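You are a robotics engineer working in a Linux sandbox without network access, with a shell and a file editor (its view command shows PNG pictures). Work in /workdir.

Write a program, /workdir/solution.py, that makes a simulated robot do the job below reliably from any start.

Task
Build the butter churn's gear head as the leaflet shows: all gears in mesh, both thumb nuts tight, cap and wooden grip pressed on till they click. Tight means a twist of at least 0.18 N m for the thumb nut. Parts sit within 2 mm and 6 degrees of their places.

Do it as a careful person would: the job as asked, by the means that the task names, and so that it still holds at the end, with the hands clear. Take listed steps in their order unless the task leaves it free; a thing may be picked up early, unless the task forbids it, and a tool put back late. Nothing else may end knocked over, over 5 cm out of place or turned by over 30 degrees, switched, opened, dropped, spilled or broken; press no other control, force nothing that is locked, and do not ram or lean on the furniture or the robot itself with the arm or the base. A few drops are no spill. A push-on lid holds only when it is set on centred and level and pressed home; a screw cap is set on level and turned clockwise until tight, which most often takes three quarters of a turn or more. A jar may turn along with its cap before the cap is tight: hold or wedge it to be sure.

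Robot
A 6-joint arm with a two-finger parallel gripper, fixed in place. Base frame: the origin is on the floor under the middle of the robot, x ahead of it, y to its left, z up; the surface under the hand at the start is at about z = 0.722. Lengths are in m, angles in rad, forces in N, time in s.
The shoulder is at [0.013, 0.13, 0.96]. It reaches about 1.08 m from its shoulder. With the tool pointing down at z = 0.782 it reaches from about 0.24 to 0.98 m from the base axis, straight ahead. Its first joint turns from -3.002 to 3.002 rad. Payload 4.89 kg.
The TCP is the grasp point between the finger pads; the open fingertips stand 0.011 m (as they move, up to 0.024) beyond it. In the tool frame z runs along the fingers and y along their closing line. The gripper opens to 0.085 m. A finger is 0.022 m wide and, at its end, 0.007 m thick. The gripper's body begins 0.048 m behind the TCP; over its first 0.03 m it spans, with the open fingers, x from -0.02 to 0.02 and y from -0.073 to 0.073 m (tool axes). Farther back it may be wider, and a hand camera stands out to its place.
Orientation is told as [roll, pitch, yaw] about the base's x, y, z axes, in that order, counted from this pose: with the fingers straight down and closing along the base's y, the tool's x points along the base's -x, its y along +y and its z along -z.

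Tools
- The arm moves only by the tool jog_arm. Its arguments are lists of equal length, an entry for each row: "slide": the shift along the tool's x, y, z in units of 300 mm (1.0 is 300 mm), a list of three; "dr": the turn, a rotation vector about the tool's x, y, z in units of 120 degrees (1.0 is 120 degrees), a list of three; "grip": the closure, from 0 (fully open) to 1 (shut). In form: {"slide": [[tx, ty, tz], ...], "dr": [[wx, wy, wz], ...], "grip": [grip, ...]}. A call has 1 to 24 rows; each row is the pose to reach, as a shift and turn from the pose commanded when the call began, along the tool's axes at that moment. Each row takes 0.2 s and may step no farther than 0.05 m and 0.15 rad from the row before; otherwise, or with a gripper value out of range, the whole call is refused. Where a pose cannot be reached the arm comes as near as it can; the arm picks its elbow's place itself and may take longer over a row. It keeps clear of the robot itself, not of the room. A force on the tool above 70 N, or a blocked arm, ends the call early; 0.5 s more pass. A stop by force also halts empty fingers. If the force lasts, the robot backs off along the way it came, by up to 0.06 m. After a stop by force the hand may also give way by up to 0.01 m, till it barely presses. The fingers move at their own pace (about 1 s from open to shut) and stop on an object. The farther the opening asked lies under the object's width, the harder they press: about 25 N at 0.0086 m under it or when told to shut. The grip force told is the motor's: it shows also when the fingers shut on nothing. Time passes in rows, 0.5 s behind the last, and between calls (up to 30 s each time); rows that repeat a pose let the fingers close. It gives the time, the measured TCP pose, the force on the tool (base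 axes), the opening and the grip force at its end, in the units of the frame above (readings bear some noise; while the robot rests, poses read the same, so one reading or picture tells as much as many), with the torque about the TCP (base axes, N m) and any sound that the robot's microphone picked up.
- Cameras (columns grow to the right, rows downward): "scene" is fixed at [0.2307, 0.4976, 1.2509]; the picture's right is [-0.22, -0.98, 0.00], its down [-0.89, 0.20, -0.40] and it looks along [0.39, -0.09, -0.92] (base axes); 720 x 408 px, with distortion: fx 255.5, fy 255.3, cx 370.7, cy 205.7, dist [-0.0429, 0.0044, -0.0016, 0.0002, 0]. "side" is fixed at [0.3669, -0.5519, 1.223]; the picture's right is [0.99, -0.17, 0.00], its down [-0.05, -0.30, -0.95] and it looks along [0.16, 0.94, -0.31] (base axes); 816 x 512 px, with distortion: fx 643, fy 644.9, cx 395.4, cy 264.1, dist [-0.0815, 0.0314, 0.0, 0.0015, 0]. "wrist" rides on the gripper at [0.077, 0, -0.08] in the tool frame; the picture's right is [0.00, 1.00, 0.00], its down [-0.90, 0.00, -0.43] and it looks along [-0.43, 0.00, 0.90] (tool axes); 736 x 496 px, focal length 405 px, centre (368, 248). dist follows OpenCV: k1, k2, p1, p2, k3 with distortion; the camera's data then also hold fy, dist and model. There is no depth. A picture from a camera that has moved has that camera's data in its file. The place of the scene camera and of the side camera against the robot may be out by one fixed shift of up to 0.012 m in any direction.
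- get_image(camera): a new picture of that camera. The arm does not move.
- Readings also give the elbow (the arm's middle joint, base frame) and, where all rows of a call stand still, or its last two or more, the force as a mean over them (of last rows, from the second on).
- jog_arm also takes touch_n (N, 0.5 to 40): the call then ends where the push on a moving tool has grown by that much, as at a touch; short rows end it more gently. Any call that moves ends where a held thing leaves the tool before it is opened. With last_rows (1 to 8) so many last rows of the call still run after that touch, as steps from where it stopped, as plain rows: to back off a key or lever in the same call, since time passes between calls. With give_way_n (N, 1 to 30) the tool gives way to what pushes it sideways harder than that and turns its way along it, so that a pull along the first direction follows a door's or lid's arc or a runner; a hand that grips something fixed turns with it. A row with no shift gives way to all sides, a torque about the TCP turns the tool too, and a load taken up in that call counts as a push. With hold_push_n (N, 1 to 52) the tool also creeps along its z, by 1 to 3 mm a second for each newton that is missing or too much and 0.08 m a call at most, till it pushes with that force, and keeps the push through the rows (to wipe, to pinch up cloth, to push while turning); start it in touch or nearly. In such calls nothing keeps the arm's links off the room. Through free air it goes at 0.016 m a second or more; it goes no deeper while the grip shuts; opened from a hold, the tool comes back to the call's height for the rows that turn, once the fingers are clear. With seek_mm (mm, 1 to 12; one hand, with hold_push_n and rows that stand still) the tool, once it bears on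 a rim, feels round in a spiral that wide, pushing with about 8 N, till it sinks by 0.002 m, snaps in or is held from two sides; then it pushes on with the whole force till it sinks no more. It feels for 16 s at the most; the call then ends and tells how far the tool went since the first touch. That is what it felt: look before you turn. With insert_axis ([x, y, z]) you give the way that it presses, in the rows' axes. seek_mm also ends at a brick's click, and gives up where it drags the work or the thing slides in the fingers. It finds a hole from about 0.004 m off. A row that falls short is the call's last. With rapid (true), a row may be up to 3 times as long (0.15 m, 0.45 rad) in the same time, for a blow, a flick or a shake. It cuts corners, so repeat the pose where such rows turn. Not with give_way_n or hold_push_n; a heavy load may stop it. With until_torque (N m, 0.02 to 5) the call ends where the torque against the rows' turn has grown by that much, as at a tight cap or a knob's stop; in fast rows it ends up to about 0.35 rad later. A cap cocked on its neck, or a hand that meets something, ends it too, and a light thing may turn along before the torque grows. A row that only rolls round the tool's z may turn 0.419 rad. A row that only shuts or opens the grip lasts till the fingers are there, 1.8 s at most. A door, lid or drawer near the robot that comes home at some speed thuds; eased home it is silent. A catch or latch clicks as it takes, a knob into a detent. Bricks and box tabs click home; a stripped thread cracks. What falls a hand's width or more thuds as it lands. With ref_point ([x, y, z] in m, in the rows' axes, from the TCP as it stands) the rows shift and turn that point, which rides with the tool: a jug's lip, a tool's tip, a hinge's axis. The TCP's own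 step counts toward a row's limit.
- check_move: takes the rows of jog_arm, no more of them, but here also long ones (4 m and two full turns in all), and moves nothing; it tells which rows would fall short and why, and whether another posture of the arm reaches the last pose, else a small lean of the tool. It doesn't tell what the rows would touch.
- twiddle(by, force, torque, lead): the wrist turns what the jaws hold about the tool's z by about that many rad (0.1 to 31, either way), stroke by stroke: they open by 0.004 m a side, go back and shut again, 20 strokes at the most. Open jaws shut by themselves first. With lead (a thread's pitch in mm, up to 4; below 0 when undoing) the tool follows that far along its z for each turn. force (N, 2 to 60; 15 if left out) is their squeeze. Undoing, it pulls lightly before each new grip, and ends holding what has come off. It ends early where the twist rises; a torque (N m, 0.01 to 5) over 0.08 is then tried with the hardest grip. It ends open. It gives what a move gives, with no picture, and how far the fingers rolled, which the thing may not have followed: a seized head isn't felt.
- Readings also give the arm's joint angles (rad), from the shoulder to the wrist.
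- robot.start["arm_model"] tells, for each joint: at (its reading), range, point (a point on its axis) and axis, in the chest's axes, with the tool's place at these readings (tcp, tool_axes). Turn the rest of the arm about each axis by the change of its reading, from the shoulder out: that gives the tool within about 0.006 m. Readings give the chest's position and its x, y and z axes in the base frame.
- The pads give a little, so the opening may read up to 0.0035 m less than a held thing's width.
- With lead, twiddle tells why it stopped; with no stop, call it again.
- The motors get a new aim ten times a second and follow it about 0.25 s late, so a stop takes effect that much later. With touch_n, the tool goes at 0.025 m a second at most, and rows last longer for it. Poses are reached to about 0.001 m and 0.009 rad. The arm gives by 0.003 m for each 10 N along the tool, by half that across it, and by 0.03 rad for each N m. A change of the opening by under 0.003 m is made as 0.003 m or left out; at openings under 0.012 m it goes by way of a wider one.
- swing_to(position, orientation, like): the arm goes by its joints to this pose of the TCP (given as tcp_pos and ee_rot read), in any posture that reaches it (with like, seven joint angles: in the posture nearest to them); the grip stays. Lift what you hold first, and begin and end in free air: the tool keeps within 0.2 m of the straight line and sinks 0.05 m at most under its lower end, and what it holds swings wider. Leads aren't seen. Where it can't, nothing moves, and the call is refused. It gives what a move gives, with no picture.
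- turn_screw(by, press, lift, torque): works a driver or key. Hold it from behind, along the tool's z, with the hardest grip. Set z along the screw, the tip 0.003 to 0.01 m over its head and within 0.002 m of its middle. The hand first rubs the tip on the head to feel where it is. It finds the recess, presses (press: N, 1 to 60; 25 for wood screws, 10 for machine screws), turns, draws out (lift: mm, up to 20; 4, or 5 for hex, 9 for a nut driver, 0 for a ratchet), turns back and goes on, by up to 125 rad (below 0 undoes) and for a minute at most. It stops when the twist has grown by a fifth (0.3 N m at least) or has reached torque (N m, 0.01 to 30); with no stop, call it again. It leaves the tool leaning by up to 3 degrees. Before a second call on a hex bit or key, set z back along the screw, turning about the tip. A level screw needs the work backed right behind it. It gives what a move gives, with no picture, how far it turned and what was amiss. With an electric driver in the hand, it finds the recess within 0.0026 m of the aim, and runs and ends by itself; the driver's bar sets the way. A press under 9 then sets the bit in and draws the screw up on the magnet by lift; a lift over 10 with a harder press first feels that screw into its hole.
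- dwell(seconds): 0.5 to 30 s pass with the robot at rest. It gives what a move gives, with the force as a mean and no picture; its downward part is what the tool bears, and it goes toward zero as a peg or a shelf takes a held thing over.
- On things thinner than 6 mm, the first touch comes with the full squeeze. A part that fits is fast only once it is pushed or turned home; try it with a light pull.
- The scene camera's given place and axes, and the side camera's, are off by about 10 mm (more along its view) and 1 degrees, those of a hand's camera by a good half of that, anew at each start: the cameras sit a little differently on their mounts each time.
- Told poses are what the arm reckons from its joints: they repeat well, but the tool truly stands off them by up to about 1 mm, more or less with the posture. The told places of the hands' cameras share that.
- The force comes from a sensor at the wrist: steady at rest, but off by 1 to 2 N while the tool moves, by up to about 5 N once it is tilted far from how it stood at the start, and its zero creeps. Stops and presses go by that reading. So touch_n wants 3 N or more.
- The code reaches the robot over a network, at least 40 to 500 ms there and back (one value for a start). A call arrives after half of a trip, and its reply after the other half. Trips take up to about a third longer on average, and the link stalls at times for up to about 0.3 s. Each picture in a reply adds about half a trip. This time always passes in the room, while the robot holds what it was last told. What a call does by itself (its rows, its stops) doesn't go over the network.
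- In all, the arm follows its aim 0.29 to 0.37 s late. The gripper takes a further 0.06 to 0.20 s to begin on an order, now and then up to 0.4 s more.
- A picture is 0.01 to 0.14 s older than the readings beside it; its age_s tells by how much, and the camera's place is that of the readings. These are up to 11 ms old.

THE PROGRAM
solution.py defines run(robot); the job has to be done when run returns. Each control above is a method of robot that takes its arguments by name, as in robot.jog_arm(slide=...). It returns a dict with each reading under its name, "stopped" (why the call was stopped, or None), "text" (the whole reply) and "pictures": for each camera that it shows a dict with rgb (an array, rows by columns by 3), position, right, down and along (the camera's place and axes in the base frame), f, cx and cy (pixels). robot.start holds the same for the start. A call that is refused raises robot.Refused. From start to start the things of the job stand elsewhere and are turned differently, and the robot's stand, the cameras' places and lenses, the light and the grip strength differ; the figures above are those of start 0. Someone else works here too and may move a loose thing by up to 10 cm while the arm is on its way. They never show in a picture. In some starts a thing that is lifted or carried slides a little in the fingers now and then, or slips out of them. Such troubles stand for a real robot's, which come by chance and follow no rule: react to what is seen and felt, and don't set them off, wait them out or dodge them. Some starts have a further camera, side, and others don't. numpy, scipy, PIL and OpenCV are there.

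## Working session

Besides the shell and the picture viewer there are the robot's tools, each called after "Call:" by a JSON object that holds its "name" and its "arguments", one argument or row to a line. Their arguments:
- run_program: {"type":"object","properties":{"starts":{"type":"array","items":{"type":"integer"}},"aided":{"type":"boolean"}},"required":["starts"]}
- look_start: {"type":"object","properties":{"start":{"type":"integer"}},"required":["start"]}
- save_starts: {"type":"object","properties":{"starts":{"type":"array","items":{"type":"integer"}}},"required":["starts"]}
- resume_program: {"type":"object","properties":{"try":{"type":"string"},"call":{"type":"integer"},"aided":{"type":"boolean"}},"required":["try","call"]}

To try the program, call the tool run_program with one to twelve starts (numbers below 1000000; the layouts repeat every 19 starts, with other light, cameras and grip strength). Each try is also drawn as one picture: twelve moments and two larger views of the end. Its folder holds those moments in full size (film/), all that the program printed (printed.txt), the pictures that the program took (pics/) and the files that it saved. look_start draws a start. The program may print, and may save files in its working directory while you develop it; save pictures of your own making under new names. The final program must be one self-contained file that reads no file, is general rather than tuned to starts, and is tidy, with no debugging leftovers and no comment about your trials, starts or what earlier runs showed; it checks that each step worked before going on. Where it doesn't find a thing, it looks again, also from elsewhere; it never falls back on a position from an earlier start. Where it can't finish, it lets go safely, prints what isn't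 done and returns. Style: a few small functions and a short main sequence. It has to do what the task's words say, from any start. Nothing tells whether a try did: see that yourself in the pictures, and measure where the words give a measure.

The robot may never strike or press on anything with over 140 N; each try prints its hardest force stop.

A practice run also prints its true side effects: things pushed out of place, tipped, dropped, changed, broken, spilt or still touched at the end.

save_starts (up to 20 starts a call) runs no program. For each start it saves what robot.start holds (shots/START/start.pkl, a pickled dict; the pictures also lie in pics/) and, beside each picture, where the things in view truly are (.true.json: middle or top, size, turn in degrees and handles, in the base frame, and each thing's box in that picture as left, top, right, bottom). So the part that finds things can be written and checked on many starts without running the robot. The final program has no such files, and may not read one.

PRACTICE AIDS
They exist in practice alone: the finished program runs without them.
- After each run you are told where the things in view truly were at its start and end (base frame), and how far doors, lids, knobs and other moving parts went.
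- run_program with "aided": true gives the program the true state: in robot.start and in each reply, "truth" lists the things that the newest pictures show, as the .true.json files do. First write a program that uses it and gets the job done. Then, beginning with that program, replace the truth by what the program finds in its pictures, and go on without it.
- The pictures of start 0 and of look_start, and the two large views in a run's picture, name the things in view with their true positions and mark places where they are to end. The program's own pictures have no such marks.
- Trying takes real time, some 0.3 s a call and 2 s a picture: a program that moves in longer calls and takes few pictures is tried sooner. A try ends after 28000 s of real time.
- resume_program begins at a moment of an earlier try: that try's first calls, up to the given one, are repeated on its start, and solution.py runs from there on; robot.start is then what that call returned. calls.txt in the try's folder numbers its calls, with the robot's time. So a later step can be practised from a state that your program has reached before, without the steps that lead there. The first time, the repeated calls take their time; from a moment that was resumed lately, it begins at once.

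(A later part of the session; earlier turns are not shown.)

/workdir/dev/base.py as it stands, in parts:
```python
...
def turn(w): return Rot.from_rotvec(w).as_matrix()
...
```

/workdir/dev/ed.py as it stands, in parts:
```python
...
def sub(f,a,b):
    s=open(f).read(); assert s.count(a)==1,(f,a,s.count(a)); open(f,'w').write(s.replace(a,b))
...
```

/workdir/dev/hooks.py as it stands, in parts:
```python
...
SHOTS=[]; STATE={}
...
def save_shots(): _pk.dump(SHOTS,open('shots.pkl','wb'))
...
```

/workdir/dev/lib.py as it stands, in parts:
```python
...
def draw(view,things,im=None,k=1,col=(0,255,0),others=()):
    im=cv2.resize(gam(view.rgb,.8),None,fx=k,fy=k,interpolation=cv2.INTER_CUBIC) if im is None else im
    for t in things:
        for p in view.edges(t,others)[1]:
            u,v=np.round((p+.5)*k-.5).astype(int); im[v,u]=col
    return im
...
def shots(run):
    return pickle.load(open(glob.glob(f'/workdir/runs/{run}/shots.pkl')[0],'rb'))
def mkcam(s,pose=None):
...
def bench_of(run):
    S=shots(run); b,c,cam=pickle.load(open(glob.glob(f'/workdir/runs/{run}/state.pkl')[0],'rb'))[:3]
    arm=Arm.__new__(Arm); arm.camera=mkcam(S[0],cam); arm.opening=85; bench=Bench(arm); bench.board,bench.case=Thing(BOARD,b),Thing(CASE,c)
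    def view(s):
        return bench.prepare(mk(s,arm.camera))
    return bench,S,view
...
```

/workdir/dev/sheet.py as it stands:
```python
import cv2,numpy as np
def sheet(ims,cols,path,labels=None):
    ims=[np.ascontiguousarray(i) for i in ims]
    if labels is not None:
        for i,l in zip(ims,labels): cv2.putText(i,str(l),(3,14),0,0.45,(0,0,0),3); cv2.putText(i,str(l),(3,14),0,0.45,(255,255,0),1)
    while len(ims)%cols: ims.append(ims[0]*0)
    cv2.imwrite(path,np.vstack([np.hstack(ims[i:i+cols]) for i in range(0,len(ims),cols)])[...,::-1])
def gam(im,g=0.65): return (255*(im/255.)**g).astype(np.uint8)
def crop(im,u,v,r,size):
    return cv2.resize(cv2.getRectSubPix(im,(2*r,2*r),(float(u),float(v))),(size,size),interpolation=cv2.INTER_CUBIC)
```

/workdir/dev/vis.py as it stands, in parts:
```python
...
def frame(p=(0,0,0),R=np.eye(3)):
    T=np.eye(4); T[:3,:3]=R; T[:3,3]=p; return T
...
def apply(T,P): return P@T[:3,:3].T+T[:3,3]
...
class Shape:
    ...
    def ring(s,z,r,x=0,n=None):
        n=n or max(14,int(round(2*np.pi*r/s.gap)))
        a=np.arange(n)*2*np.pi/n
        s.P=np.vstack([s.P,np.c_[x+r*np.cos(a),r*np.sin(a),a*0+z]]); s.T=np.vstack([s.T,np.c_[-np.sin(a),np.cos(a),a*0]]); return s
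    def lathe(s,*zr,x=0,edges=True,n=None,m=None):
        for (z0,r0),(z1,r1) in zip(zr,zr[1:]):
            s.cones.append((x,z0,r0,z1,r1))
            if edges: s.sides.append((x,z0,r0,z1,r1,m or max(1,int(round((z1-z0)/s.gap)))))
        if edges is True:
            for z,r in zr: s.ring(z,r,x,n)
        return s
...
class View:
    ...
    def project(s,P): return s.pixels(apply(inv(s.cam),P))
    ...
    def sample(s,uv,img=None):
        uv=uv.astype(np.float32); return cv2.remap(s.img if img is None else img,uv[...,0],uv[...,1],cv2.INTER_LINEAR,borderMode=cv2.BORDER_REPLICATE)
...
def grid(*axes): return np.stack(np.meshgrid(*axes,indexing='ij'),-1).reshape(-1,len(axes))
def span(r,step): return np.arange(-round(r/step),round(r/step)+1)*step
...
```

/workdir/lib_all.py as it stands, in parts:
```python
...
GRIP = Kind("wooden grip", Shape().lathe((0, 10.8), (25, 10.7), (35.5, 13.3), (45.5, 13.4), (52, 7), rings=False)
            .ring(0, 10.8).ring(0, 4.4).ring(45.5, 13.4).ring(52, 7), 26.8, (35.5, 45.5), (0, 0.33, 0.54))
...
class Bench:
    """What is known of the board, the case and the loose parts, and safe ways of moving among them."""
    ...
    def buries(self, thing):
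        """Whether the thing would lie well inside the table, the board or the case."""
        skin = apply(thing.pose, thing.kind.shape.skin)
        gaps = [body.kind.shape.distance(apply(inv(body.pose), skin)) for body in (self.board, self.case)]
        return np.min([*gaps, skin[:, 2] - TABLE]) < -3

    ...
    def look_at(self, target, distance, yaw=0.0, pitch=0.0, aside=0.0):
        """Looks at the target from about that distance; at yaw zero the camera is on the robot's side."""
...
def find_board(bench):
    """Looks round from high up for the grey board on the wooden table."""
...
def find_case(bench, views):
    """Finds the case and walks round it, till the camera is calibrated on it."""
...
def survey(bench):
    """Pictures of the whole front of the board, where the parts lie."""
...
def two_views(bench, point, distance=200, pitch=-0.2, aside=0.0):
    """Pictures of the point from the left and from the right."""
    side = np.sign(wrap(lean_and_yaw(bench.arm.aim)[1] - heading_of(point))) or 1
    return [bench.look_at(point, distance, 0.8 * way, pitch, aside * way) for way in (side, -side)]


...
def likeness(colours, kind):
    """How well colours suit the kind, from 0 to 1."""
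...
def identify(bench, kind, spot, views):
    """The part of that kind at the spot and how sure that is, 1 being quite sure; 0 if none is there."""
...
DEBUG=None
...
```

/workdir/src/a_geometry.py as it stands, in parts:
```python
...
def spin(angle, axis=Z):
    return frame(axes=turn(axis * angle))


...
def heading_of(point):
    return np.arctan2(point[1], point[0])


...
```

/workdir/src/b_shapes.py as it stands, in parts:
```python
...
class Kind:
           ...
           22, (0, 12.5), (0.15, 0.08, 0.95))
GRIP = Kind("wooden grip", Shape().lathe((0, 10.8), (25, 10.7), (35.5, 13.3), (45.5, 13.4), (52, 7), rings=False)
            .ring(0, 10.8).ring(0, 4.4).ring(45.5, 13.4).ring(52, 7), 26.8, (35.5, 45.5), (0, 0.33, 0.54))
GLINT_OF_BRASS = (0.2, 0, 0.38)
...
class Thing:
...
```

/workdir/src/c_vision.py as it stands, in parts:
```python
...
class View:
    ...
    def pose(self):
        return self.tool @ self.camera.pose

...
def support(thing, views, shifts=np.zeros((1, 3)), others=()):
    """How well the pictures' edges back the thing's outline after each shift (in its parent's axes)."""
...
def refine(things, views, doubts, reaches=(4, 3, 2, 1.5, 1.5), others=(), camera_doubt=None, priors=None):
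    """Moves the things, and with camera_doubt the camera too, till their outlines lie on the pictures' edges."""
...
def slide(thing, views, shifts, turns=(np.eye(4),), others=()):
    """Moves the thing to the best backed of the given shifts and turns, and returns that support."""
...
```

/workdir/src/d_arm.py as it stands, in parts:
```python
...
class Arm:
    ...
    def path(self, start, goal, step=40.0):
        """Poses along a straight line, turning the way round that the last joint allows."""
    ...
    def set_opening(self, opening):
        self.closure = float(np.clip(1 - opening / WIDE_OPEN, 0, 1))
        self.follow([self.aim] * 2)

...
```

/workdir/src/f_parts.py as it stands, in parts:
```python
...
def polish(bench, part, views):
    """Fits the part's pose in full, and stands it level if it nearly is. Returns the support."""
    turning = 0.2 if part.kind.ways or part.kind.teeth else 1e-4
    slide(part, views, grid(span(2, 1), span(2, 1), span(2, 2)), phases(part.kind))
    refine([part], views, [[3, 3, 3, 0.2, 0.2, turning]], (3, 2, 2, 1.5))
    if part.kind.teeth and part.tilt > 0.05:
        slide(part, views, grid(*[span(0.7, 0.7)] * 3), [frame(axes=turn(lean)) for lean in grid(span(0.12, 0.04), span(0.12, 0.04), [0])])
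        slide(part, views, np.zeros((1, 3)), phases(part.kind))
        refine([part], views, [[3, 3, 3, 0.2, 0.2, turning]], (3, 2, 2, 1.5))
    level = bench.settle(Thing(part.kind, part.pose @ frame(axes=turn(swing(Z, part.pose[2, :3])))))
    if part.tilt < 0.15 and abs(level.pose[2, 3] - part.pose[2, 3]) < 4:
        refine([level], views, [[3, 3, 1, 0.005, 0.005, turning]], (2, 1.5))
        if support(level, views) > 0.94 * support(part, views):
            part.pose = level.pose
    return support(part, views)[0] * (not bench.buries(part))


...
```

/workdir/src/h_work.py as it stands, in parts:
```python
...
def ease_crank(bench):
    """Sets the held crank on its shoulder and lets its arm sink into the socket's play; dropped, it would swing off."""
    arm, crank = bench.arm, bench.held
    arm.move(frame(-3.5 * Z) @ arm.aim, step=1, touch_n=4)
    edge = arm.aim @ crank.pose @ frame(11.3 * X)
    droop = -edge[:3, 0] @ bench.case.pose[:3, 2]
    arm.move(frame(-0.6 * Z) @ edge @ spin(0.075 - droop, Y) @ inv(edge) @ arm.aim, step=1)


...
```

```bash
cd /workdir
ls -la runs/*/shots.pkl | awk '{print $5/1e6, $9}' | tr '\n' ' ' | sed 's/runs\///g; s/\/shots.pkl//g'; echo; cat ev; cat dev/lib.py; ls shots | tr '\n' ' '; dev/lg 028_start98 'case gear' 1 8;  dev/lg 028_start98 '===== wooden' 1 40
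```

```text
17.5683 004_start0 21.6539 007_start9 20.8623 008_start0 20.8623 008_start1 20.8623 008_start2 20.8623 008_start3 20.8623 008_start4 20.8623 008_start5 20.8623 008_start6 20.8623 008_start7 20.8623 008_start8 20.8623 008_start9 20.8623 009_start10 20.8623 009_start11 20.8623 009_start12 20.8623 009_start13 20.8623 009_start14 20.8623 009_start15 20.8623 009_start16 20.8623 009_start17 20.8623 009_start18 5e-06 010_start8 12.8918 011_start8 6.09977 012_start8 4.57789 013_start8 5.00372 014_start8 9.98204 015_start19 11.2454 015_start31 8.42967 016_start20 10.6119 016_start21 9.76308 016_start22 2.86688 016_start23 9.5025 016_start24 9.86917 016_start25 9.88086 016_start26 9.98825 016_start27 2.8166 016_start28 10.6824 016_start38 2.83264 017_start29 1.81949 017_start30 10.3644 017_start32 10.3345 017_start33 9.98782 017_start34 10.8808 017_start35 9.47603 017_start36 10.7146 017_start37 10.1702 017_start50 10.9677 019_start23 10.3311 019_start28 10.3123 019_start29 11.1822 019_start30 5.34378 020_start7 5.81707 020_start8 35.0074 023_start80 
#!/bin/bash
cd /workdir; (./py dev/c2.py 19 20 21 22 24 25 26 27 38 23 28 > /tmp/a.txt 2>&1 & ./py dev/c2.py 31 32 33 34 35 36 37 50 29 30 > /tmp/b.txt 2>&1; wait; cat /tmp/a.txt /tmp/b.txt)
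"""all src + hooks as a module"""
import glob,os
exec(compile(''.join(open(f).read() for f in sorted(glob.glob('/workdir/src/[a-z]_*.py')))+open('/workdir/dev/hooks.py').read(),'/workdir/lib_all.py','exec'))
open('/workdir/lib_all.py','w').write(''.join(open(f).read() for f in sorted(glob.glob('/workdir/src/[a-z]_*.py')))+open('/workdir/dev/hooks.py').read())
from sheet import *
def draw(view,things,im=None,k=1,col=(0,255,0),others=()):
    im=cv2.resize(gam(view.rgb,.8),None,fx=k,fy=k,interpolation=cv2.INTER_CUBIC) if im is None else im
    for t in things:
        for p in view.edges(t,others)[1]:
            u,v=np.round((p+.5)*k-.5).astype(int); im[v,u]=col
    return im
import pickle
def shots(run):
    return pickle.load(open(glob.glob(f'/workdir/runs/{run}/shots.pkl')[0],'rb'))
def mkcam(s,pose=None):
    cam=Camera.__new__(Camera); cam.pose,cam.told,cam.focal,cam.centre=s['cam'] if pose is None else pose,s['told'],404.6,np.array([368,248.]); return cam
def mk(s,cam=None): return View(cv2.imdecode(s['rgb'],1),cam or mkcam(s),s['tool'],s['opening'])
class FakeArm: opening=85; 
def bench_of(run):
    S=shots(run); b,c,cam=pickle.load(open(glob.glob(f'/workdir/runs/{run}/state.pkl')[0],'rb'))[:3]
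    arm=Arm.__new__(Arm); arm.camera=mkcam(S[0],cam); arm.opening=85; bench=Bench(arm); bench.board,bench.case=Thing(BOARD,b),Thing(CASE,c)
    def view(s):
        return bench.prepare(mk(s,arm.camera))
    return bench,S,view
def small(im,k=.5): return cv2.resize(im,None,fx=k,fy=k,interpolation=cv2.INTER_AREA)[::-1,::-1]
def shade(v,im): im=im.copy(); im[v.ignored>0]=(im[v.ignored>0]*.6+np.array([0,0,70])).astype(np.uint8); return im
def bench_at(run,call):
    S=shots(run); st=pickle.load(open(f'/workdir/runs/{run}/state_{call}.pkl','rb'))
    arm=Arm.__new__(Arm); arm.camera=mkcam(S[-1],st['cam']); arm.opening=85; arm.aim=arm.pose=st['aim']; bench=Bench(arm); bench.board,bench.case=Thing(BOARD,st['board']),Thing(CASE,st['case'])
    bench.parts=[Thing(KINDS[n],p) for n,p in st['parts']]; bench.fitted={Step(KINDS[n],0,0):Thing(KINDS[n],p) for k,(n,p) in enumerate(st["fitted"])}; bench.rebuild(); bench.grey=st['grey']
    return bench,S,lambda i:bench.prepare(mk(S[i-1],arm.camera))
0 1 10 11 12 13 14 15 16 17 18 2 3 4 5 6 7 8 9  42.5 case gear case [632.9 419.9 780.9] tilt 0.2 yaw -45 ERR [0.9 -0.1 -0.1] truetilt 0 yaw -45 [2.66 6.55 -2.87 -0.21 0.28 0.25]
 42.5 ===== wide bush -52.9 call 22 shot 10 cpu 6
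 81.7 survey shot 22
 81.7 scan missing all -> ['crank']
 121.6 scan missing ['crank'] -> ['crank']
 121.6 located wide bush [536.7 394.3 737.2] tilt 0.0 yaw -135 ERR [0.7 -0.7 0.2] truetilt 0 yaw 53 s 0.84 shot 24
 121.6 plan [0, 0] tip [0. -0. 0.5]
 162.2 reached [0.2 -0.41 0.01 0.02 0.07 -0. ] wide bush [536.2 394.4 737.2] tilt 0.1 yaw -135 ERR [0.2 -0.6 0.2] truetilt 0 yaw 53
1352.8 ===== wooden grip 29.1 call 451 shot 125 cpu 204
1370.7 scan missing ['wooden grip'] -> ['wooden grip']
1427.4 survey shot 139
1427.4 scan missing ['wooden grip'] -> []
1466.8 scan missing ['wooden grip'] -> ['wooden grip']
1521.8 survey shot 153
1521.8 scan missing ['wooden grip'] -> []
1559.0 scan missing ['wooden grip'] -> ['wooden grip']
1613.6 survey shot 167
1613.6 scan missing ['wooden grip'] -> ['wooden grip']
1613.6 TROUBLE in locate the wooden grip is nowhere to be seen call 556 shot 167
1655.5 REFIND case [0. 0. 0. 0. 0. 0.] s [0.53 0.54 0.54] ERR [0.6 -1.1 -0.2] truetilt 0 yaw -45 shot 169
1676.0 case [-0.05 0.08 -0.14 -0.02 0.01 0.11] s 0.61 ERR [0.7 -1. -0.4] truetilt 0 yaw -45
1676.0 inspect NONE s 0.21 shot 171
1676.0 remedy fit call 567
1723.6 survey shot 183
1723.6 scan missing ['wooden grip'] -> []
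1761.6 scan missing ['wooden grip'] -> ['wooden grip']
1818.8 survey shot 197
1818.8 scan missing ['wooden grip'] -> ['wooden grip']
1891.7 survey shot 209
1891.7 scan missing ['wooden grip'] -> []
1931.0 scan missing ['wooden grip'] -> ['wooden grip']
1983.8 survey shot 223
1983.8 scan missing ['wooden grip'] -> []
2023.1 scan missing ['wooden grip'] -> ['wooden grip']
2023.1 TROUBLE in locate the wooden grip is nowhere to be seen call 705 shot 225
2048.5 REFIND case [0. 0. 0. 0. 0. 0.] s [0.5 0.53 0.53] ERR [0.7 -1. -0.4] truetilt 0 yaw -45 shot 227
2070.8 case [-0.19 -0.1 0.19 -0.05 0.04 0.02] s 0.58 ERR [0.5 -1. -0.2] truetilt 0 yaw -45
2070.8 inspect NONE s 0.04 shot 229
2070.8 remedy fit call 718
2119.3 survey shot 241
2119.3 scan missing ['wooden grip'] -> []
2159.9 scan missing ['wooden grip'] -> ['wooden grip']
2215.7 survey shot 255
2215.7 scan missing ['wooden grip'] -> []
2251.7 scan missing ['wooden grip'] -> ['wooden grip']
2304.8 survey shot 269
2304.8 scan missing ['wooden grip'] -> ['wooden grip']
2376.3 survey shot 281
```

```bash
cd /workdir; cat dev/ed.py; cat dev/c2.py; cat > /tmp/e.py <<'EOF'
import sys; sys.path.insert(0,'dev')
from ed import *
sub('src/h_work.py','''    """Sets the held crank on its shoulder and lets its arm sink into the socket's play; dropped, it would swing off."""''','''    """Sets the held crank on its shoulder and lowers its arm till the socket bears it; dropped, it would spring off."""''')
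sub('src/h_work.py','''spin(0.075 - droop, Y) @ inv(edge) @ arm.aim, step=1)
''','''spin(0.11 - droop, Y) @ inv(edge) @ arm.aim, step=1)
    arm.set_opening(CRANK.width - 2)
''')
EOF
./py /tmp/e.py; grep -n -A9 'def ease_crank' src/h_work.py
cat > dev/x_gripviews.py <<'EOF'

def run(robot):
    bench=Bench(Arm(robot))
    try:
        find_case(bench, find_board(bench)); STATE['tag']='survey'; survey(bench)
        T={t['name']:t for s in SHOTS for t in s['truth'] or []}
        _pk.dump((bench.board.pose,bench.case.pose,bench.arm.camera.pose),open('state.pkl','wb'))
        for k in range(3):
            STATE['tag']='close%d'%k
            two_views(bench,1000*np.array(T['wooden grip']['centre'])); bench.detour=next(bench.detours)
        STATE['tag']='top'; bench.look_at(1000*np.array(T['wooden grip']['centre']),200,0,0.3)
    finally: save_shots()
EOF
./build dev/hooks.py dev/x_gripviews.py
```

```text
import re
def sub(f,a,b):
    s=open(f).read(); assert s.count(a)==1,(f,a,s.count(a)); open(f,'w').write(s.replace(a,b))
def subfun(f,name,new):
    s=open(f).read(); m=re.search(r'^def %s\(.*?\n(?=\n\n\S|\n*\Z)'%name,s,re.S|re.M); assert m,name
    open(f,'w').write(s[:m.start()]+new.strip('\n')+'\n'+s[m.end():])
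import lib
from lib import *
import os,time,sys
for d in sorted(glob.glob('/workdir/runs/01[5679]*')):
    r=os.path.basename(d)
    if not os.path.exists(d+'/state.pkl') or (sys.argv[1:] and not any(r.endswith(a) for a in sys.argv[1:])): continue
    bench,S,view=bench_of(r); V=[view(s) for s in S if s['tag']=='survey']; lib.DEBUG=[]
    T=list({(t['name'],tuple(np.round(t['centre'],2))):t for s in S for t in s['truth'] if t['name'] in KINDS and t['name']!='gear case'}.values())
    t0=time.time(); scan(bench,V,apply(bench.board.pose,np.array([0,-110,0.])),560); out=[]; sc=[]
    for t in T:
        c=1000*np.array(t['centre']); m=[p for p in bench.parts if p.kind.name==t['name'] and np.linalg.norm(p.middle-c)<15]
        if not m: out.append('MISS %s t%d %s'%(t['name'],t['tilt'],[('%.2f %.2f'%(x[1],x[3]),x[5]) for x in lib.DEBUG if x[0]==t['name'] and np.linalg.norm(x[2][:2]-c[:2])<30])); continue
        p=m[0]; e=np.linalg.norm(p.middle-c); tl=np.degrees(p.tilt); tt=t['tilt']
        if p.kind in TUBES: tl,tt=min(tl,180-tl),min(tt,180-tt)
        s=[x[3] for x in lib.DEBUG if x[4] is p][0]; sc.append(s)
        if e>2.5 or abs(tl-tt)>4 or s<(.33 if p.kind.teeth else .5): out.append('%s e%.1f t%d/%d s%.2f'%(t['name'],e,tl,tt,s))
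    false=[(x[0][:6],round(x[3],2)) for x in lib.DEBUG if x[5] and x[3]>(.3 if KINDS[x[0]].teeth else .45) and not any(t['name']==x[0] and np.linalg.norm(x[4].middle-1000*np.array(t['centre']))<15 for t in T)]
    print(r[4:],'%.0fs'%(time.time()-t0),len(bench.parts),'; '.join(out),'FALSE' if false else '',str(false).replace('np.float64','') if false else '',flush=True)
154:def ease_crank(bench):
155-    """Sets the held crank on its shoulder and lowers its arm till the socket bears it; dropped, it would spring off."""
156-    arm, crank = bench.arm, bench.held
157-    arm.move(frame(-3.5 * Z) @ arm.aim, step=1, touch_n=4)
158-    edge = arm.aim @ crank.pose @ frame(11.3 * X)
159-    droop = -edge[:3, 0] @ bench.case.pose[:3, 2]
160-    arm.move(frame(-0.6 * Z) @ edge @ spin(0.11 - droop, Y) @ inv(edge) @ arm.aim, step=1)
161-    arm.set_opening(CRANK.width - 2)
162-
163-
```

Call:
{"name": "run_program", "arguments": {
  "starts": [117,136,155,116],
  "aided": true
}}

```text
start 117: the program ran to its end; ended at 107 s after 61 calls; force stops 0; side effects: none; picture: runs/034_start117/film.png
truly, at the start (base frame, m): gear case middle [0.632, 0.42, 0.781], turned -45.0 degrees; wide bush middle [0.536, 0.395, 0.737], turned 53.0 degrees; pinion middle [0.647, 0.165, 0.736], turned 88.0 degrees; collar middle [0.58, 0.227, 0.729], turned 57.0 degrees; pinion middle [0.772, 0.047, 0.738], turned -149.0 degrees; collar middle [0.714, 0.095, 0.729], turned 51.0 degrees; double gear middle [0.292, 0.588, 0.746], turned 34.0 degrees; drive gear middle [0.445, 0.453, 0.76], turned 32.0 degrees; pillar middle [0.803, 0.218, 0.747], turned -71.0 degrees; pillar middle [0.802, 0.115, 0.747], turned -92.0 degrees; bridge middle [0.865, 0.243, 0.746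], turned -45.0 degrees; crank middle [0.225, 0.632, 0.749], turned -134.0 degrees; thumb nut middle [0.902, 0.277, 0.738], turned -126.0 degrees; thumb nut middle [0.858, 0.333, 0.738], turned 1.0 degrees; axle cap middle [0.409, 0.674, 0.739], turned 180.0 degrees; wooden grip middle [0.333, 0.482, 0.74], turned -167.0 degrees
truly, at the end (base frame, m): gear case middle [0.632, 0.42, 0.781], turned -45.0 degrees; wide bush middle [0.536, 0.395, 0.737], turned 53.0 degrees; pinion middle [0.647, 0.165, 0.736], turned 88.0 degrees; collar middle [0.58, 0.227, 0.729], turned 57.0 degrees; pinion middle [0.772, 0.047, 0.738], turned -149.0 degrees; collar middle [0.714, 0.095, 0.729], turned 51.0 degrees; double gear middle [0.292, 0.588, 0.746], turned 34.0 degrees; drive gear middle [0.445, 0.453, 0.76], turned 32.0 degrees; pillar middle [0.803, 0.218, 0.747], turned -71.0 degrees; pillar middle [0.802, 0.115, 0.747], turned -92.0 degrees; bridge middle [0.865, 0.243, 0.746], turned -45.0 degrees; crank middle [0.225, 0.632, 0.749], turned -134.0 degrees; thumb nut middle [0.902, 0.277, 0.738], turned -126.0 degrees; thumb nut middle [0.858, 0.333, 0.738], turned 1.0 degrees; axle cap middle [0.409, 0.674, 0.739], turned 180.0 degrees; wooden grip middle [0.333, 0.482, 0.74], turned -167.0 degrees

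start 136: the program ran to its end; ended at 139 s after 70 calls; force stops 0; side effects: none; picture: runs/034_start136/film.png
truly, at the start (base frame, m): gear case middle [0.632, 0.42, 0.781], turned -45.0 degrees; wide bush middle [0.536, 0.395, 0.737], turned 53.0 degrees; pinion middle [0.647, 0.165, 0.736], turned 88.0 degrees; collar middle [0.58, 0.227, 0.729], turned 57.0 degrees; pinion middle [0.772, 0.047, 0.738], turned -149.0 degrees; collar middle [0.714, 0.095, 0.729], turned 51.0 degrees; double gear middle [0.292, 0.588, 0.746], turned 34.0 degrees; drive gear middle [0.445, 0.453, 0.76], turned 32.0 degrees; pillar middle [0.803, 0.218, 0.747], turned -71.0 degrees; pillar middle [0.802, 0.115, 0.747], turned -92.0 degrees; bridge middle [0.865, 0.243, 0.746], turned -45.0 degrees; crank middle [0.225, 0.632, 0.749], turned -134.0 degrees; thumb nut middle [0.902, 0.277, 0.738], turned -126.0 degrees; thumb nut middle [0.858, 0.333, 0.738], turned 1.0 degrees; axle cap middle [0.409, 0.674, 0.739], turned 180.0 degrees; wooden grip middle [0.333, 0.482, 0.74], turned -167.0 degrees
truly, at the end (base frame, m): gear case middle [0.632, 0.42, 0.781], turned -45.0 degrees; wide bush middle [0.536, 0.395, 0.737], turned 53.0 degrees; pinion middle [0.647, 0.165, 0.736], turned 88.0 degrees; collar middle [0.58, 0.227, 0.729], turned 57.0 degrees; pinion middle [0.772, 0.047, 0.738], turned -149.0 degrees; collar middle [0.714, 0.095, 0.729], turned 51.0 degrees; double gear middle [0.292, 0.588, 0.746], turned 34.0 degrees; drive gear middle [0.445, 0.453, 0.76], turned 32.0 degrees; pillar middle [0.803, 0.218, 0.747], turned -71.0 degrees; pillar middle [0.802, 0.115, 0.747], turned -92.0 degrees; bridge middle [0.865, 0.243,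 0.746], turned -45.0 degrees; crank middle [0.225, 0.632, 0.749], turned -134.0 degrees; thumb nut middle [0.902, 0.277, 0.738], turned -126.0 degrees; thumb nut middle [0.858, 0.333, 0.738], turned 1.0 degrees; axle cap middle [0.409, 0.674, 0.739], turned 180.0 degrees; wooden grip middle [0.333, 0.482, 0.74], turned -167.0 degrees

start 155: the program ran to its end; ended at 102 s after 61 calls; force stops 0; side effects: none; picture: runs/034_start155/film.png
truly, at the start (base frame, m): gear case middle [0.632, 0.42, 0.781], turned -45.0 degrees; wide bush middle [0.536, 0.395, 0.737], turned 53.0 degrees; pinion middle [0.647, 0.165, 0.736], turned 88.0 degrees; collar middle [0.58, 0.227, 0.729], turned 57.0 degrees; pinion middle [0.772, 0.047, 0.738], turned -149.0 degrees; collar middle [0.714, 0.095, 0.729], turned 51.0 degrees; double gear middle [0.292, 0.588, 0.746], turned 34.0 degrees; drive gear middle [0.445, 0.453, 0.76], turned 32.0 degrees; pillar middle [0.803, 0.218, 0.747], turned -71.0 degrees; pillar middle [0.802, 0.115, 0.747], turned -92.0 degrees; bridge middle [0.865, 0.243, 0.746], turned -45.0 degrees; crank middle [0.225, 0.632, 0.749], turned -134.0 degrees; thumb nut middle [0.902, 0.277, 0.738], turned -126.0 degrees; thumb nut middle [0.858, 0.333, 0.738], turned 1.0 degrees; axle cap middle [0.409, 0.674, 0.739], turned 180.0 degrees; wooden grip middle [0.333, 0.482, 0.74], turned -167.0 degrees
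truly, at the end (base frame, m): gear case middle [0.632, 0.42, 0.781], turned -45.0 degrees; wide bush middle [0.536, 0.395, 0.737], turned 53.0 degrees; pinion middle [0.647, 0.165, 0.736], turned 88.0 degrees; collar middle [0.58, 0.227, 0.729], turned 57.0 degrees; pinion middle [0.772, 0.047, 0.738], turned -149.0 degrees; collar middle [0.714, 0.095, 0.729], turned 51.0 degrees; double gear middle [0.292, 0.588, 0.746], turned 34.0 degrees; drive gear middle [0.445, 0.453, 0.76], turned 32.0 degrees; pillar middle [0.803, 0.218, 0.747], turned -71.0 degrees; pillar middle [0.802, 0.115, 0.747], turned -92.0 degrees; bridge middle [0.865, 0.243, 0.746], turned -45.0 degrees; crank middle [0.225, 0.632, 0.749], turned -134.0 degrees; thumb nut middle [0.902, 0.277, 0.738], turned -126.0 degrees; thumb nut middle [0.858, 0.333, 0.738], turned 1.0 degrees; axle cap middle [0.409, 0.674, 0.739], turned 180.0 degrees; wooden grip middle [0.333, 0.482, 0.74], turned -167.0 degrees

start 116: the program ran to its end; ended at 106 s after 63 calls; force stops 0; side effects: none; picture: runs/034_start116/film.png
truly, at the start (base frame, m): gear case middle [0.589, 0.422, 0.781], turned 142.0 degrees; wide bush middle [0.377, 0.639, 0.737], turned 165.0 degrees; pinion middle [0.567, 0.176, 0.735], turned 156.0 degrees; collar middle [0.77, 0.16, 0.738], turned -132.0 degrees; pinion middle [0.78, 0.02, 0.739], turned 98.0 degrees; collar middle [0.853, 0.091, 0.738], turned -93.0 degrees; double gear middle [0.34, 0.49, 0.746], turned -63.0 degrees; drive gear middle [0.37, 0.746, 0.76], turned -133.0 degrees; pillar middle [0.59, 0.287, 0.747], turned 168.0 degrees; pillar middle [0.685, 0.198, 0.747], turned -163.0 degrees; bridge middle [0.81, 0.235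, 0.746], turned -45.0 degrees; crank middle [0.244, 0.586, 0.749], turned 42.0 degrees; thumb nut middle [0.827, 0.314, 0.738], turned 129.0 degrees; thumb nut middle [0.872, 0.284, 0.738], turned 39.0 degrees; axle cap middle [0.708, 0.444, 0.739], turned -81.0 degrees; wooden grip middle [0.359, 0.386, 0.741], turned -92.0 degrees
truly, at the end (base frame, m): gear case middle [0.589, 0.422, 0.781], turned 142.0 degrees; wide bush middle [0.377, 0.639, 0.737], turned 165.0 degrees; pinion middle [0.567, 0.176, 0.735], turned 156.0 degrees; collar middle [0.77, 0.16, 0.738], turned -132.0 degrees; pinion middle [0.78, 0.02, 0.739], turned 98.0 degrees; collar middle [0.853, 0.091, 0.738], turned -93.0 degrees; double gear middle [0.34, 0.49, 0.746], turned -63.0 degrees; drive gear middle [0.37, 0.746, 0.76], turned -133.0 degrees; pillar middle [0.59, 0.287, 0.747], turned 168.0 degrees; pillar middle [0.685, 0.198, 0.747], turned -163.0 degrees; bridge middle [0.81, 0.235, 0.746], turned -45.0 degrees; crank middle [0.244, 0.586, 0.749], turned 42.0 degrees; thumb nut middle [0.827, 0.314, 0.738], turned 129.0 degrees; thumb nut middle [0.872, 0.284, 0.738], turned 39.0 degrees; axle cap middle [0.708, 0.444, 0.739], turned -81.0 degrees; wooden grip middle [0.359, 0.386, 0.741], turned -92.0 degrees
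```

```bash
cd /workdir; cat > dev/g1.py <<'EOF'
import lib
from lib import *
import sys
ims=[]
for r in sys.argv[1:]:
    bench,S,view=bench_of(r)
    t=[t for s in S for t in s['truth'] if t['name']=='wooden grip'][0]; c=1000*np.array(t['centre'])
    for k in range(3):
        V=[view(s) for s in S if s['tag']=='close%d'%k]; lib.DEBUG=[]
        sc,p=identify(bench,GRIP,frame(c+(2,-2,0)),V); d=lib.DEBUG[0]
        print(r,k,'score %.2f s %.2f col'%(sc,d[3]),d[5],'err',p.middle-c,'tilt %.0f/%d az %.0f'%(np.degrees(p.tilt),t['tilt'],np.degrees(heading_of(p.pose[:3,2]))),'buries',bench.buries(p),[round(float(support(p,[v])[0]),2) for v in V])
        for v in V:
            im=draw(v,[p],k=1.5); u,w=(v.project(c)*1.5).astype(int); ims.append(im[w-110:w+110,u-120:u+120][::-1,::-1])
sheet(ims,6,'/workdir/pics/t.png')
EOF
./py dev/g1.py 034_start117 034_start136 034_start155 034_start116
```

```text
034_start117 0 score 1.08 s 0.67 col True err [ 0.01 -0.37 -0.76] tilt 106/105 az -106 buries False [0.7, 0.64]
034_start117 1 score 0.87 s 0.54 col True err [ 0.92 -0.32 -0.9 ] tilt 106/105 az -109 buries False [0.54, 0.54]
034_start117 2 score 0.89 s 0.55 col True err [ 0.65 -0.66  0.07] tilt 107/105 az -108 buries False [0.62, 0.49]
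034_start136 0 score 0.00 s 0.44 col True err [-1.32  0.02 -1.  ] tilt 110/105 az -112 buries False [0.49, 0.37]
034_start136 1 score 0.00 s 0.55 col False err [ 1.14 -0.37 -0.81] tilt 107/105 az -109 buries False [0.54, 0.56]
034_start136 2 score 0.72 s 0.45 col True err [-1.23  0.11 -0.35] tilt 106/105 az -110 buries False [0.38, 0.51]
034_start155 0 score 0.77 s 0.48 col True err [-0.17 -1.43  1.36] tilt 108/105 az -110 buries False [0.5, 0.45]
034_start155 1 score 0.75 s 0.46 col True err [ 2.   -0.86 -0.65] tilt 107/105 az -111 buries False [0.45, 0.47]
034_start155 2 score 0.00 s 0.42 col True err [-1.45 -0.   -0.7 ] tilt 107/105 az -111 buries False [0.37, 0.47]
034_start116 0 score 0.99 s 0.61 col True err [ 0.39  0.78 -0.69] tilt 70/71 az 68 buries False [0.64, 0.58]
034_start116 1 score 0.97 s 0.60 col True err [ 0.24  0.54 -0.65] tilt 71/71 az 68 buries False [0.63, 0.56]
034_start116 2 score 0.92 s 0.57 col True err [-0.16  0.61 -0.36] tilt 72/71 az 68 buries False [0.64, 0.49]
```

View /workdir/pics/t.png

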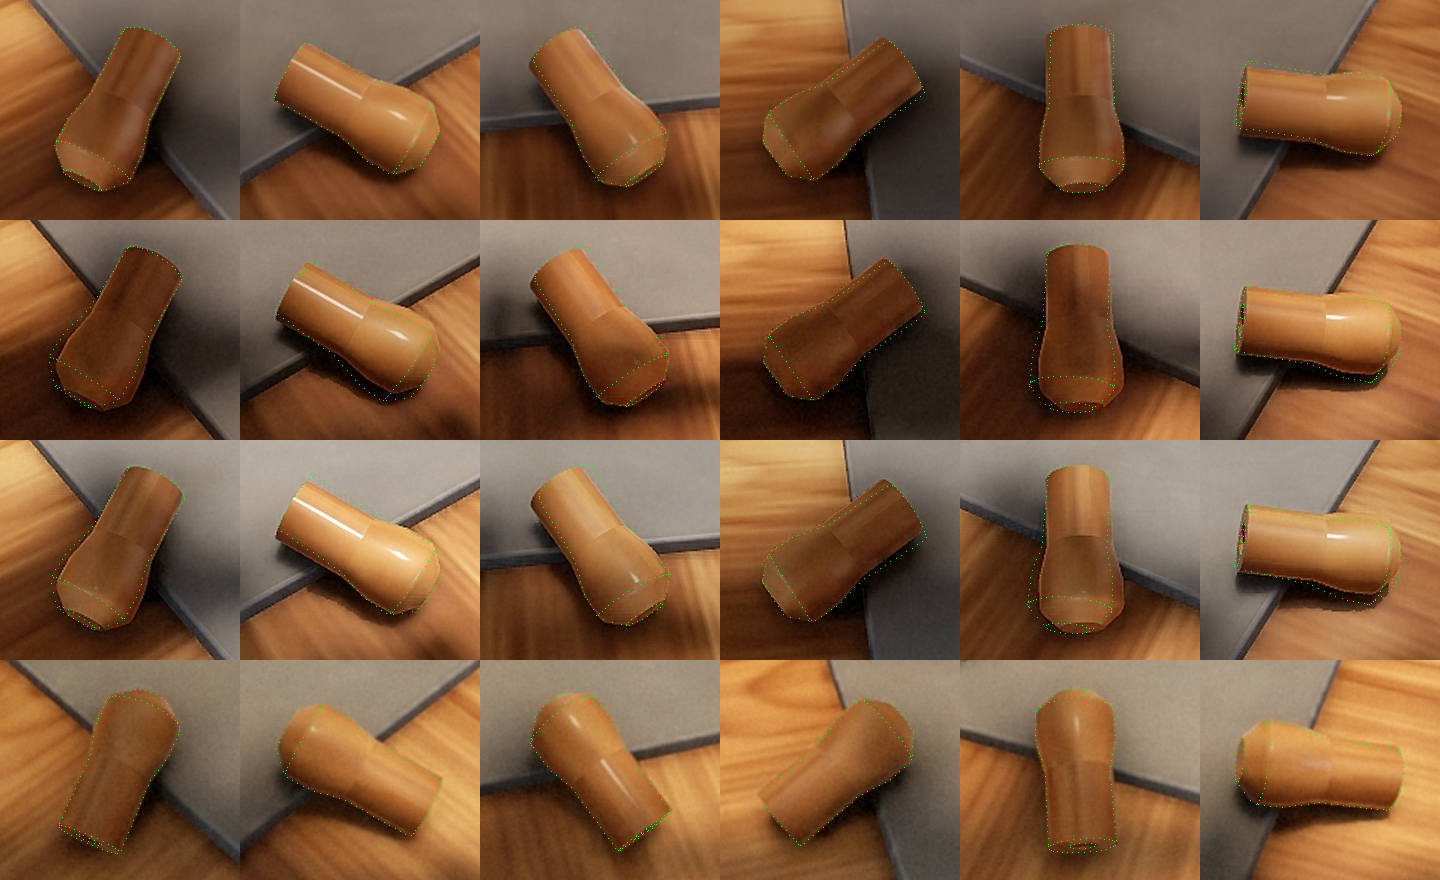

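```bash
cd /workdir; cat > dev/g2.py <<'EOF'
import lib
from lib import *
import sys
data=[]
for r in ('034_start117','034_start136','034_start155','034_start116'):
    bench,S,view=bench_of(r)
    t=[t for s in S for t in s['truth'] if t['name']=='wooden grip'][0]; c=1000*np.array(t['centre'])
    print(t['size'])
    V=[view(s) for s in S if s['tag']=='close1']
    sc,p=identify(bench,GRIP,frame(c+(2,-2,0)),V)
    for s in S:
        if s['tag'] and s['tag'][:3] in('clo','top'):
            v=view(s); q=Thing(GRIP,p.pose); slide(q,[v],grid(span(3,.5),span(3,.5),[0])); refine([q],[v],[[1,1,1,.02,.02,1e-4]],(2,1.5,1.5)); data.append((v,q.pose))
            print(r,s['tag'],np.round(q.middle-c,1),'%.2f'%support(q,[v])[0])
def shape(x,mid=False):
    z1,z2,z3,z4,r0,r1,r2,r3,r4=x
    s=Shape().lathe((0,r0),(z1,r1),(z2,r2),(z3,r3),(z4,r4),rings=False).ring(0,r0).ring(0,4.4).ring(z3,r3).ring(z4,r4)
    return Kind('g',s)
def score(x):
    k=shape(x); o=[]
    for v,p in data:
        q=Thing(k,p); refine([q],[v],[[1,1,1,.02,.02,1e-4]],(2,1.5)); o.append(support(q,[v])[0])
    return np.mean(o)
x=np.array([25,35.5,45.5,52,10.8,10.7,13.3,13.4,7]); best=score(x); print(best)
for st in (1,1,.5,.5,.25):
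    for i in range(9):
        for sg in (1,-1):
            y=x.copy(); y[i]+=sg*st*(1 if i<4 or i==8 else .4); s=score(y)
            if s>best: best,x=s,y; break
    print(st,x,best,flush=True)
EOF
time ./py dev/g2.py
```

```text
[0.027, 0.027, 0.052]
034_start117 close0 [ 0.3 -0.5 -0.9] 0.62
034_start117 close0 [ 0.5 -0.5 -0.9] 0.55
034_start117 close1 [ 0.4 -0.4 -0.8] 0.60
034_start117 close1 [ 0.6 -0.2 -0.8] 0.56
034_start117 close2 [ 0.9 -0.4 -0.7] 0.60
034_start117 close2 [ 0.1 -0.2 -0.7] 0.55
034_start117 top [ 0.7 -0.5 -0.7] 0.65
[0.027, 0.027, 0.052]
034_start136 close0 [ 0.5 -0.4 -0.7] 0.63
034_start136 close0 [ 1.1 -0.7 -0.7] 0.46
034_start136 close1 [ 0.8 -0.6 -0.6] 0.57
034_start136 close1 [ 0.9 -0.2 -0.7] 0.60
034_start136 close2 [ 0.8 -0.  -0.7] 0.52
034_start136 close2 [-1.6  0.2 -0.5] 0.51
034_start136 top [ 0.4 -0.6 -0.8] 0.62
[0.027, 0.027, 0.052]
034_start155 close0 [-0.2 -0.2 -0.5] 0.50
034_start155 close0 [ 1.5 -0.9 -0.6] 0.43
034_start155 close1 [ 1.4 -0.5 -0.5] 0.48
034_start155 close1 [ 2.  -0.9 -0.6] 0.47
034_start155 close2 [ 1.1 -0.5 -0.6] 0.47
034_start155 close2 [-1.  -0.2 -0.6] 0.47
034_start155 top [ 0.8 -0.5 -0.5] 0.55
[0.027, 0.027, 0.052]
034_start116 close0 [ 0.5  0.7 -0.5] 0.64
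034_start116 close0 [ 0.3  0.7 -0.7] 0.58
034_start116 close1 [ 0.7  0.6 -0.5] 0.66
034_start116 close1 [ 0.2  0.7 -0.9] 0.56
034_start116 close2 [-0.3  0.6 -0.5] 0.66
034_start116 close2 [ 0.7  0.1 -0.5] 0.51
034_start116 top [ 0.2  0.5 -0.2] 0.69
0.5704802796120075
1 [24.  34.5 46.5 52.  10.4 10.7 13.3 13.   7. ] 0.5852772057082062
1 [23.  35.5 46.5 52.  10.4 10.7 13.3 13.   7. ] 0.587109788245691
0.5 [23.5 35.  46.5 52.  10.2 10.9 13.5 13.   7. ] 0.5915047819932802
0.5 [24.  35.5 46.5 52.5 10.2 10.9 13.5 13.2  6.5] 0.5979074552948598
0.25 [24.25 35.5  46.5  52.5  10.1  11.   13.4  13.2   6.75] 0.6011180086476244
real	0m21.702s
user	0m19.319s
sys	0m0.811s
```

```bash
cd /workdir; cat > dev/g3.py <<'EOF'
import lib
from lib import *
ims=[]
for r,tags in (('034_start155',('top','close2')),('034_start117',('top','close2'))):
    bench,S,view=bench_of(r)
    t=[t for s in S for t in s['truth'] if t['name']=='wooden grip'][0]; c=1000*np.array(t['centre'])
    V=[view(s) for s in S if s['tag']=='close1']
    sc,p=identify(bench,GRIP,frame(c+(2,-2,0)),V)
    for s in S:
        if s['tag'] in tags:
            v=view(s); q=Thing(GRIP,p.pose); slide(q,[v],grid(span(3,.5),span(3,.5),[0])); refine([q],[v],[[1,1,1,.02,.02,1e-4]],(2,1.5,1.5))
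            im=draw(v,[q],k=3.5); u,w=(v.project(c)*3.5).astype(int); ims.append(im[w-230:w+230,u-240:u+240][::-1,::-1])
sheet(ims,3,'/workdir/pics/t.png')
EOF
./py dev/g3.py
```

```text
(no output)
```

View /workdir/pics/t.png

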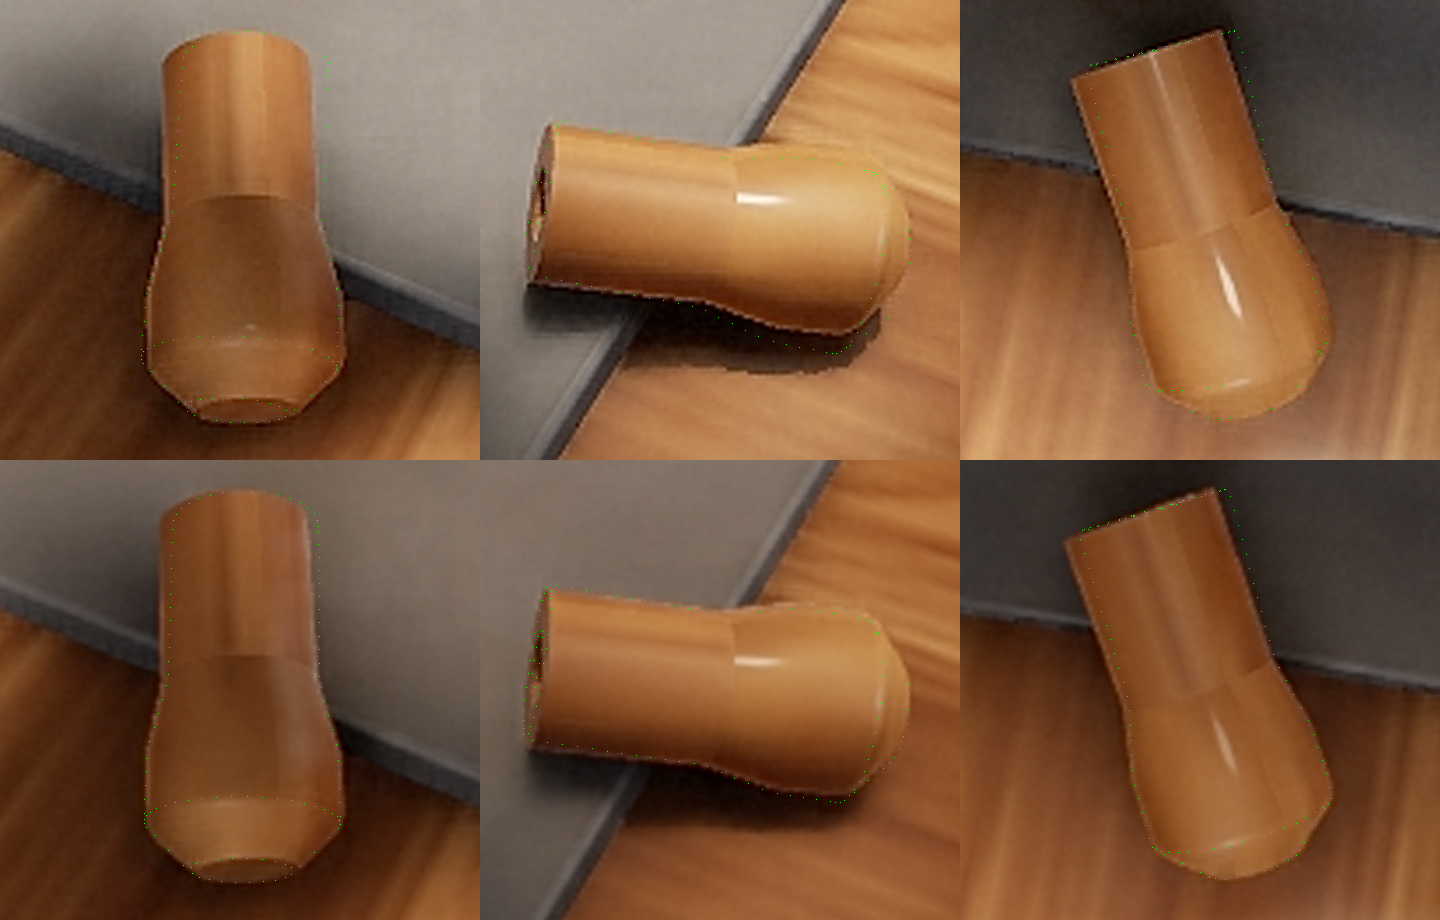

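```bash
cd /workdir; cat > /tmp/e.py <<'EOF'
import sys; sys.path.insert(0,'dev')
from ed import *
sub('src/f_parts.py','''    if part.kind.teeth and part.tilt > 0.05:
        slide(part, views, grid(*[span(0.7, 0.7)] * 3), [frame(axes=turn(lean)) for lean in grid(span(0.12, 0.04), span(0.12, 0.04), [0])])
''','''    if part.tilt > 0.05 and (part.kind.teeth or part.kind in (GRIP, PILLAR)):
        pivot = part.kind.middle * (not part.kind.teeth)
        leans = [frame(pivot, turn(lean)) @ frame(-pivot) for lean in grid(span(0.12, 0.04), span(0.12, 0.04), [0])]
        slide(part, views, grid(*[span(0.7 if part.kind.teeth else 1.4, 0.7)] * 3), leans)
''')
EOF
./py /tmp/e.py; time ./py dev/g1.py 034_start117 034_start136 034_start155 034_start116; ./py dev/g2.py | tail -6
```

```text
034_start117 0 score 1.09 s 0.68 col True err [ 0.05 -0.4  -0.73] tilt 106/105 az -106 buries False [0.71, 0.64]
034_start117 1 score 1.07 s 0.66 col True err [ 0.49 -0.4  -0.76] tilt 106/105 az -106 buries False [0.69, 0.64]
034_start117 2 score 1.08 s 0.67 col True err [ 0.15 -0.42 -0.3 ] tilt 106/105 az -106 buries False [0.72, 0.62]
034_start136 0 score 1.04 s 0.65 col True err [ 0.22 -0.58 -0.27] tilt 106/105 az -106 buries False [0.68, 0.61]
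034_start136 1 score 0.00 s 0.70 col False err [ 0.42 -0.19 -1.09] tilt 106/105 az -106 buries False [0.73, 0.67]
034_start136 2 score 1.08 s 0.67 col True err [ 0.08 -0.39 -0.23] tilt 106/105 az -106 buries False [0.68, 0.66]
034_start155 0 score 1.09 s 0.67 col True err [ 0.47 -0.6  -0.23] tilt 106/105 az -106 buries False [0.72, 0.62]
034_start155 1 score 1.11 s 0.69 col True err [ 0.78 -0.33 -1.09] tilt 106/105 az -106 buries False [0.69, 0.68]
034_start155 2 score 1.12 s 0.70 col True err [ 0.23 -0.63 -0.25] tilt 106/105 az -105 buries False [0.75, 0.65]
034_start116 0 score 0.99 s 0.61 col True err [ 0.39  0.77 -0.7 ] tilt 70/71 az 68 buries False [0.64, 0.58]
034_start116 1 score 0.97 s 0.60 col True err [ 0.24  0.53 -0.65] tilt 71/71 az 68 buries False [0.63, 0.56]
034_start116 2 score 0.92 s 0.57 col True err [-0.17  0.61 -0.34] tilt 72/71 az 68 buries False [0.64, 0.49]
0.6697818580779477
1 [24.  34.5 45.5 52.  11.2 10.7 13.3 13.4  7. ] 0.6733073928156174
1 [23.  34.5 45.5 52.  10.8 10.7 13.3 13.4  7. ] 0.6735770455232902
0.5 [23.  34.5 46.  52.  11.  10.9 13.3 13.2  7. ] 0.6850573165726666
0.5 [23.5 35.  46.  52.  11.  10.9 13.3 13.2  7. ] 0.6867989937609451
0.25 [23.75 35.25 46.   52.   11.   10.9  13.4  13.2   6.75] 0.6889932225993352
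real	0m34.533s
user	0m30.923s
sys	0m1.794s
```

```bash
cd /workdir; cat > /tmp/e.py <<'EOF'
import sys; sys.path.insert(0,'dev')
from ed import *
sub('src/b_shapes.py','''Shape().lathe((0, 10.8), (25, 10.7), (35.5, 13.3), (45.5, 13.4), (52, 7), rings=False)
            .ring(0, 10.8).ring(0, 4.4).ring(45.5, 13.4).ring(52, 7), 26.8''','''Shape().lathe((0, 11), (24, 10.9), (35.3, 13.4), (46, 13.3), (52, 6.8), rings=False)
            .ring(0, 11).ring(0, 4.4).ring(46, 13.3).ring(52, 6.8), 26.8''')
EOF
./py /tmp/e.py; cat > dev/g4.py <<'EOF'
import lib
from lib import *
import sys
for r in sys.argv[1:]:
    bench,S,view=bench_of(r)
    t=[t for s in S for t in s['truth'] if t['name']=='wooden grip'][0]; c=1000*np.array(t['centre'])
    V=[view(s) for s in S if s['tag']=='close0']
    sc,part=identify(bench,GRIP,frame(c+(2,-2,0)),V)
    V=[view(s) for s in S if s['tag'] and s['tag'][:3] in ('clo','top')]
    skin = 0.7 * apply(part.pose, part.kind.shape.skin) + 0.3 * part.middle
    C = np.array([np.median(v.sample(v.colours, v.project(skin)[None])[0], axis=0) for v in V])
    print(r,sc); print(np.c_[C,likeness(C,GRIP),[v.grey for v in V]])
EOF
./py dev/g4.py 034_start117 034_start136 034_start155 034_start116
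```

```text
034_start117 1.125220612984704
[[ -0.73   0.49   0.67   0.2  119.   102.    89.  ]
 [ -0.1    0.39   0.63   0.87 120.   105.    94.  ]
 [ -0.33   0.44   0.65   0.6  122.5  107.    95.  ]
 [ -0.77   0.55   0.72   0.11 104.    88.    75.  ]
 [ -0.65   0.47   0.68   0.27 107.    91.    79.  ]
 [ -0.13   0.41   0.62   0.83 111.    98.    86.  ]
 [  0.17   0.5    0.76   0.39  57.    51.    48.  ]]
034_start136 1.095170658672938
[[ -1.33   0.67   0.75   0.   134.   116.   101.  ]
 [ -0.13   0.33   0.62   0.91 128.   111.    97.  ]
 [ -0.95   0.57   0.76   0.05 154.   134.   118.  ]
 [ -1.39   0.69   0.77   0.   137.   118.   102.  ]
 [ -1.33   0.64   0.78   0.   147.   127.   112.  ]
 [ -0.14   0.33   0.6    0.93 144.   125.   110.  ]
 [  0.14   0.48   0.67   0.6   95.    89.    79.  ]]
034_start155 1.1014234284182454
[[ -1.     0.53   0.68   0.07 153.   141.   129.  ]
 [ -0.08   0.27   0.54   0.95 167.   154.   142.  ]
 [ -0.42   0.39   0.61   0.64 147.   136.   125.  ]
 [ -1.17   0.61   0.78   0.01 136.   125.   114.  ]
 [ -0.9    0.5    0.67   0.12 150.   138.   127.  ]
 [ -0.12   0.28   0.55   0.94 150.   138.   127.  ]
 [  0.2    0.35   0.61   0.87  81.5   70.5   64.  ]]
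034_start116 1.0345618460867048
[[ -0.78   0.48   0.67   0.18 125.   108.    89.  ]
 [ -0.34   0.42   0.64   0.65 140.   123.   105.  ]
 [ -0.42   0.44   0.65   0.53 141.   124.   105.  ]
 [ -0.63   0.45   0.6    0.37 149.   129.   105.  ]
 [ -0.7    0.47   0.63   0.26 152.   133.   109.  ]
 [ -0.27   0.39   0.62   0.77 149.   130.   110.  ]
 [ -0.07   0.42   0.61   0.85  98.    85.    71.  ]]
```

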